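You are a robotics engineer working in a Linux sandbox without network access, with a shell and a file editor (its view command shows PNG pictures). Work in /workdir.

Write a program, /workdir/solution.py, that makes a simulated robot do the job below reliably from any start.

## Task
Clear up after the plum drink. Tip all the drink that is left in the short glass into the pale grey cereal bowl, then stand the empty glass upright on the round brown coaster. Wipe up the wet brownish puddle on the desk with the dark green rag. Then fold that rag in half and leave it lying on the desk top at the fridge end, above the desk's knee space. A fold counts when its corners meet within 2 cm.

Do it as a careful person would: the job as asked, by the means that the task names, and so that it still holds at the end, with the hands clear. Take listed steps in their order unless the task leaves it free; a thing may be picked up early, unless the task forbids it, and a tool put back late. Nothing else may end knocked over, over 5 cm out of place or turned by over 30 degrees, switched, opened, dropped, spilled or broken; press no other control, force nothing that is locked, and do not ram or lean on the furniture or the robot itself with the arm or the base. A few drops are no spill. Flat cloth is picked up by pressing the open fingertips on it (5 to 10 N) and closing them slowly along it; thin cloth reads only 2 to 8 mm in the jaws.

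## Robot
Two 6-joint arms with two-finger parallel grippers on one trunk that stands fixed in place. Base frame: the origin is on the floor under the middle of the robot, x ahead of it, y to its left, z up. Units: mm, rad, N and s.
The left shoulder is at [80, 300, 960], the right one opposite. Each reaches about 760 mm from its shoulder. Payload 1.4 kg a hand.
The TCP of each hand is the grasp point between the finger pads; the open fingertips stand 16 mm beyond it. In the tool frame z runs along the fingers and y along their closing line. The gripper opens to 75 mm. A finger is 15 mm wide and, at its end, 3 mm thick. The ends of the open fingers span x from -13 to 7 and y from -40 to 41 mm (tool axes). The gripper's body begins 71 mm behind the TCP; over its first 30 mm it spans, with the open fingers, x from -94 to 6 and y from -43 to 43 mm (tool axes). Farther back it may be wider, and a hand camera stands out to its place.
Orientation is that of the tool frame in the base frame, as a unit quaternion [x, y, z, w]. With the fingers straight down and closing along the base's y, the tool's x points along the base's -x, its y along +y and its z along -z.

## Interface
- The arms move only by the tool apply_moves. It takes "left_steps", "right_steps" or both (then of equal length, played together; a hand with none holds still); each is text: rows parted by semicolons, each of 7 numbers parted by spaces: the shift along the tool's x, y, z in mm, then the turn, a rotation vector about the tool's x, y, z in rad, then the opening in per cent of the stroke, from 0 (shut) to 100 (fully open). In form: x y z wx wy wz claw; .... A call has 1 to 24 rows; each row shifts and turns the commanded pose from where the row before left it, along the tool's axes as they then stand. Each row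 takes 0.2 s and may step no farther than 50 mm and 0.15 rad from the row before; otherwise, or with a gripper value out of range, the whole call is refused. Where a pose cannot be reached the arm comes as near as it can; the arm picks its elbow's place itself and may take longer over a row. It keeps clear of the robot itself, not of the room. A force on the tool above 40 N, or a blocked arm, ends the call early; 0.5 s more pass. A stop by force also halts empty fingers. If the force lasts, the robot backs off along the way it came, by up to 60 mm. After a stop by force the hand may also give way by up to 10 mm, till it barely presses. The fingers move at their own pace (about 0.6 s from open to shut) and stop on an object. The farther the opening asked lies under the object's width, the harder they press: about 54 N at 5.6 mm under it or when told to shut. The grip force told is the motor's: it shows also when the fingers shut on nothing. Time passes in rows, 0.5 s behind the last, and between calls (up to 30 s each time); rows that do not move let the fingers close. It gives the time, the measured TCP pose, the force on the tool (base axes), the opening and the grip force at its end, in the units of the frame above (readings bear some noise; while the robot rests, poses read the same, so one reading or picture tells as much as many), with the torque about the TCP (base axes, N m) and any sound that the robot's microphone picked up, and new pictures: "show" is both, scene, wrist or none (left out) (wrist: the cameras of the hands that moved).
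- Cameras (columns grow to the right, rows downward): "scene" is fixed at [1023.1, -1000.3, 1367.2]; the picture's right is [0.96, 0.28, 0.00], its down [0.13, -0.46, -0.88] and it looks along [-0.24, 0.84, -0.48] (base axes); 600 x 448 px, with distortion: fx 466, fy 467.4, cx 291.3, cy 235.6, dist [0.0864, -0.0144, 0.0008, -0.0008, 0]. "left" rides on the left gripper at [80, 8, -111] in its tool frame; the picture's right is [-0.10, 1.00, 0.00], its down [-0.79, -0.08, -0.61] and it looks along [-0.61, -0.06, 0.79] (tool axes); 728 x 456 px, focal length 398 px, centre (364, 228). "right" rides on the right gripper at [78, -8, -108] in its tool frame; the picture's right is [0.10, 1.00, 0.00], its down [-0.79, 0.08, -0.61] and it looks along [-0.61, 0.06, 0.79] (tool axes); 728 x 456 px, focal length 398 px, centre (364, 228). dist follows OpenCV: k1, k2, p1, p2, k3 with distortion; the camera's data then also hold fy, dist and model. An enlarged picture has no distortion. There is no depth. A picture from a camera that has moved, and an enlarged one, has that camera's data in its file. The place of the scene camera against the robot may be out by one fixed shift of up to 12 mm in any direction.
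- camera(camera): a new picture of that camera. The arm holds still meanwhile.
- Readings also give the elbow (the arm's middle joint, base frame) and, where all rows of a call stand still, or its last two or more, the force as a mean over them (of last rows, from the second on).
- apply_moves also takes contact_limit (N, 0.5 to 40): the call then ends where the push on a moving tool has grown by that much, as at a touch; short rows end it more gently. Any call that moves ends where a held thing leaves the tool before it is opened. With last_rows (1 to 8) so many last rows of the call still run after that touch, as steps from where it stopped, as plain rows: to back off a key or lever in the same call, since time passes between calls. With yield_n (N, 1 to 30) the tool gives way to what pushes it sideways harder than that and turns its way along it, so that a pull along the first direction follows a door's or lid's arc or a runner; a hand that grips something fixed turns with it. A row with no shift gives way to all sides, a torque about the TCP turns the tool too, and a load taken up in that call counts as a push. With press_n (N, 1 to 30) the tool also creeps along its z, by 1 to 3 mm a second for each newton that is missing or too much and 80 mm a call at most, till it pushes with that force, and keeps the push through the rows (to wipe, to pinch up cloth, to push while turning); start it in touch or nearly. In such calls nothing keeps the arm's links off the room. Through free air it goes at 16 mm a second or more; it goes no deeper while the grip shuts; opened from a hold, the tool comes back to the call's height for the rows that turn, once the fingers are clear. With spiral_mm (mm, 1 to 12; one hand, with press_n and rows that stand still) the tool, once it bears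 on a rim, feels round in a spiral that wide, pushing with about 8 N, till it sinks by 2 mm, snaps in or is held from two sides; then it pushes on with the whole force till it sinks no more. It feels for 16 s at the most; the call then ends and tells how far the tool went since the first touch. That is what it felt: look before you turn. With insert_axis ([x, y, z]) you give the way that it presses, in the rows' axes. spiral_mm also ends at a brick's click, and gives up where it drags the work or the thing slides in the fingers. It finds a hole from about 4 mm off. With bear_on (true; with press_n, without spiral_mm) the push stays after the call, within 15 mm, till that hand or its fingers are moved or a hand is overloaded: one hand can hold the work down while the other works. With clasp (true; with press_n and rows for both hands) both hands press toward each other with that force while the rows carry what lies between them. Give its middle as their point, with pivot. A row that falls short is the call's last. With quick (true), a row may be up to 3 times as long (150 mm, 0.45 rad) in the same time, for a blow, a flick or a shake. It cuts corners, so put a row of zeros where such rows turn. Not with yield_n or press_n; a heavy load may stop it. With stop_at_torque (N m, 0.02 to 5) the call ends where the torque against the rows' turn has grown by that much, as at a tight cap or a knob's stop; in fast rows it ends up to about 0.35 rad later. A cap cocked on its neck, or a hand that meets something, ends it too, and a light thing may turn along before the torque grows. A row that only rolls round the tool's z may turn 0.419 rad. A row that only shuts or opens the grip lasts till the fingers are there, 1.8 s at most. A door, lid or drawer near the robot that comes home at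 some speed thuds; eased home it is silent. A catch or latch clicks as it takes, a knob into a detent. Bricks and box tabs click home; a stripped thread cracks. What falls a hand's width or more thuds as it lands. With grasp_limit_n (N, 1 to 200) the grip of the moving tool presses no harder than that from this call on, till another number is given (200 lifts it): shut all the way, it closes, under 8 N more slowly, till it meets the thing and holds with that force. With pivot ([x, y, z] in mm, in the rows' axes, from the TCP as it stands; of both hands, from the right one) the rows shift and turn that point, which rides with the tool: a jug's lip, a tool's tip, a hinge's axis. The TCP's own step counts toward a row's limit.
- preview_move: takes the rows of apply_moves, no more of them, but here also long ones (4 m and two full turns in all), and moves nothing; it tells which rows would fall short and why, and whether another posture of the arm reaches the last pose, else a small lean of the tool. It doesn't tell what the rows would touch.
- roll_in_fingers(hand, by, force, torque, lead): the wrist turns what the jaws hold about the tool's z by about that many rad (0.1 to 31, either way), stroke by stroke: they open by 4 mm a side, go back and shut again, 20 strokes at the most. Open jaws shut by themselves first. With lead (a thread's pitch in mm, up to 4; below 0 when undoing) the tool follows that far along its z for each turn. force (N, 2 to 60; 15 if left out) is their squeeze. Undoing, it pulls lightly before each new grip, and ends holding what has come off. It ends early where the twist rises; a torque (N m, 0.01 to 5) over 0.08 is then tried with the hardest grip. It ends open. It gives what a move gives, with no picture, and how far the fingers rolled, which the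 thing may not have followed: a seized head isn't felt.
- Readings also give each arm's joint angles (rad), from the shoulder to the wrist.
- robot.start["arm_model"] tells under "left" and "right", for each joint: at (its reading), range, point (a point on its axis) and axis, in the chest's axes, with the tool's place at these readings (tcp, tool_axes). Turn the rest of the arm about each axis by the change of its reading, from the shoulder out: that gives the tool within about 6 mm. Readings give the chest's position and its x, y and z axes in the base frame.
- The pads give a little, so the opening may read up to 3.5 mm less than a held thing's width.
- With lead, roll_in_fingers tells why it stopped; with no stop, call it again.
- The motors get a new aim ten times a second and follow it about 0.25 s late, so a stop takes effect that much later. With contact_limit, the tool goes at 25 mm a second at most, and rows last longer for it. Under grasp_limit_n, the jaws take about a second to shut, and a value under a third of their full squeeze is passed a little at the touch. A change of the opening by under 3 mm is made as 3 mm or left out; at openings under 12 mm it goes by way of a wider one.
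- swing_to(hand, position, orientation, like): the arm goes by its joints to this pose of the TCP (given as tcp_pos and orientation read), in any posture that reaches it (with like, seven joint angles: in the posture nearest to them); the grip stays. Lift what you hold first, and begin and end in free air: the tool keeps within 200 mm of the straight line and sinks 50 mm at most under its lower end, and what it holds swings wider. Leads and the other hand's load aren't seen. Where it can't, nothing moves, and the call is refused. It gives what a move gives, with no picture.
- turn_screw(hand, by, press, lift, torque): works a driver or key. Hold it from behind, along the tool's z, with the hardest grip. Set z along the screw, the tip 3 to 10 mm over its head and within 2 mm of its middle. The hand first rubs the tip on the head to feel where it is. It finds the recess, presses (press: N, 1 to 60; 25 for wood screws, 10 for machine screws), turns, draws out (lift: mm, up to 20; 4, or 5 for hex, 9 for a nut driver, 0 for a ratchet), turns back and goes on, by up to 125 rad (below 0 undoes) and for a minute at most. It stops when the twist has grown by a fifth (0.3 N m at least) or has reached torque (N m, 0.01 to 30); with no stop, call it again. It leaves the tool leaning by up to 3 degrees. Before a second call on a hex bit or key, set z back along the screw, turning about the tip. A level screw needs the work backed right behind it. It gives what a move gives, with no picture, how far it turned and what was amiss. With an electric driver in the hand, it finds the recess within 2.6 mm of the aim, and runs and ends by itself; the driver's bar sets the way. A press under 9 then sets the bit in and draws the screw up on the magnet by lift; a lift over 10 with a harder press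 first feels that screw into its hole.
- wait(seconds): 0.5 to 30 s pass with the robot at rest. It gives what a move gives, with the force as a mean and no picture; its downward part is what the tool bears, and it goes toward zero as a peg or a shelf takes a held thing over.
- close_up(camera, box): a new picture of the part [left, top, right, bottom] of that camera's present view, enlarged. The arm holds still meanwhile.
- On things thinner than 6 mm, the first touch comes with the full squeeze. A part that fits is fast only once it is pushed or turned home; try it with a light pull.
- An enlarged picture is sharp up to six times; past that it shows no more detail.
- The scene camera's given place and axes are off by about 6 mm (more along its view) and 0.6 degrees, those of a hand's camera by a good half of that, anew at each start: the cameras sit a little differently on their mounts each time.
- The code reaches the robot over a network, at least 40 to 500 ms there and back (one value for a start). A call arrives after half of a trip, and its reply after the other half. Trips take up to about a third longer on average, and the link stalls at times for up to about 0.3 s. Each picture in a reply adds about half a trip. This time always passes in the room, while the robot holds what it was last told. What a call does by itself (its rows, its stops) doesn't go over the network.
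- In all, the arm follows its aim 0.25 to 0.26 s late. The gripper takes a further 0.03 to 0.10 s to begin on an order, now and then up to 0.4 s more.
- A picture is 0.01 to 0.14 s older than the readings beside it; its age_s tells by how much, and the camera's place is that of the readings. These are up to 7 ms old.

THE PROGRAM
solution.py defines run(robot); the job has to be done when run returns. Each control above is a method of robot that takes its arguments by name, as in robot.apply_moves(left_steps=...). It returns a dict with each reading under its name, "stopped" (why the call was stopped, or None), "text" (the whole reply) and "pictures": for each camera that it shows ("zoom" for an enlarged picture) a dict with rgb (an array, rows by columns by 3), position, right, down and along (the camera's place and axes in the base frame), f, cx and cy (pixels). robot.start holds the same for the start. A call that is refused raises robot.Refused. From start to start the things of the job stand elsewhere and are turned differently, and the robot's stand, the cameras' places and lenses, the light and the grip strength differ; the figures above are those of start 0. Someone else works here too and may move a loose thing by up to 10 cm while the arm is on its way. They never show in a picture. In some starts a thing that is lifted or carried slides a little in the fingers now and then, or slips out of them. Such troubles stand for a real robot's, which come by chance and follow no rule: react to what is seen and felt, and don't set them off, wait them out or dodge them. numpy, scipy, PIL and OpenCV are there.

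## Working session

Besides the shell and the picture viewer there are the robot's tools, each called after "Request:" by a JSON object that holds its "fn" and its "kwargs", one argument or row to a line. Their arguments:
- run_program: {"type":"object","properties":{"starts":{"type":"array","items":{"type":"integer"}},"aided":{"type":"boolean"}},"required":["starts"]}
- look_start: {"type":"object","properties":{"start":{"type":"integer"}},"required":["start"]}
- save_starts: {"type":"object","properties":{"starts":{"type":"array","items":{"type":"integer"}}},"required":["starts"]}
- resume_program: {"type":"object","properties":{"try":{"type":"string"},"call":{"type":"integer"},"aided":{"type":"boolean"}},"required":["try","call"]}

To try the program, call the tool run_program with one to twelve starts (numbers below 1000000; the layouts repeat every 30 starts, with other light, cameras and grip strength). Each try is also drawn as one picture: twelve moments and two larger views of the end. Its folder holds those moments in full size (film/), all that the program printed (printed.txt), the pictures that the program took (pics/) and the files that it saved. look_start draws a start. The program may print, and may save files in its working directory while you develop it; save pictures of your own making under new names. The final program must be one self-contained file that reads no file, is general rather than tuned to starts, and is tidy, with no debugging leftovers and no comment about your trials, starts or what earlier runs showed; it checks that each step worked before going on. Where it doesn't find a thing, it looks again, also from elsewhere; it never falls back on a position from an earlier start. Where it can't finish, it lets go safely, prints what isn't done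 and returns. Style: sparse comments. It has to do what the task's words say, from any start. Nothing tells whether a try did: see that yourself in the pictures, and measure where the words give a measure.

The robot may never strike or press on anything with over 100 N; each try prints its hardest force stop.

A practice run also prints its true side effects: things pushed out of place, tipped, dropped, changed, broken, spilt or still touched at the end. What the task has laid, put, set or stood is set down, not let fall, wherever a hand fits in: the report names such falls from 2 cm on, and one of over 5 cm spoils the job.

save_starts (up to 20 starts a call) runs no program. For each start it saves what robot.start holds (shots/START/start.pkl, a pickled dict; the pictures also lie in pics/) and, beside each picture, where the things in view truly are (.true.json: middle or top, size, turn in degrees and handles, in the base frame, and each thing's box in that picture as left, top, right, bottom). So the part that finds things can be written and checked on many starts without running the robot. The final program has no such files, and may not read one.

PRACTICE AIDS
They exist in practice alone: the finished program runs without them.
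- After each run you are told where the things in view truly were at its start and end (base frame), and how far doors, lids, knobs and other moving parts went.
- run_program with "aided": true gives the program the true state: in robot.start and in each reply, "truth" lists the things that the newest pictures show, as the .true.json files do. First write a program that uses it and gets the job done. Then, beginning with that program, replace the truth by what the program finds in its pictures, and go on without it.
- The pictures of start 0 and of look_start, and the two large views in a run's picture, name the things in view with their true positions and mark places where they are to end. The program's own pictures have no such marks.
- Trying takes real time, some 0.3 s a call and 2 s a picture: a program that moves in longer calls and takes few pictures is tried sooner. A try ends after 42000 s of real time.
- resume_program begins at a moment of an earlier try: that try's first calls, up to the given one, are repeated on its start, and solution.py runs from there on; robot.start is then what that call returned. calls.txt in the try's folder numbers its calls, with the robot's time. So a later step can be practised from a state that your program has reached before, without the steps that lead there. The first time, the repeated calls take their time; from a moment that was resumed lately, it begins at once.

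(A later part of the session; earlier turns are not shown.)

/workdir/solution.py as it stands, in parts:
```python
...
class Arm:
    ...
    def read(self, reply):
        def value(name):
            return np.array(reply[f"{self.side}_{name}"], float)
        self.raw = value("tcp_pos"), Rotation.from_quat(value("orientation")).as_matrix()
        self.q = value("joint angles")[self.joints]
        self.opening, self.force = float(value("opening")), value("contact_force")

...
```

View /workdir/v/a.png

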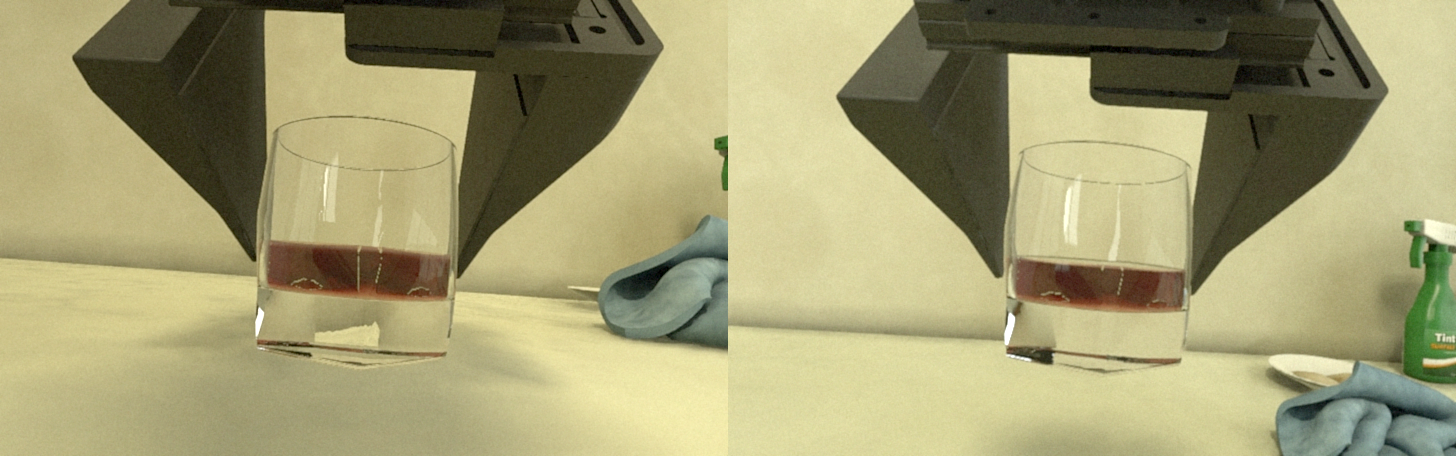

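```bash
cd /workdir && cmp solution.py sol_042.py && echo same && python3 -c "import ast;ast.parse(open('solution.py').read());print('parses')" && wc -l solution.py && grep -nE "open\(|pickle|imwrite|truth|\.save\(" solution.py | head
```

```text
same
parses
1258 solution.py
```

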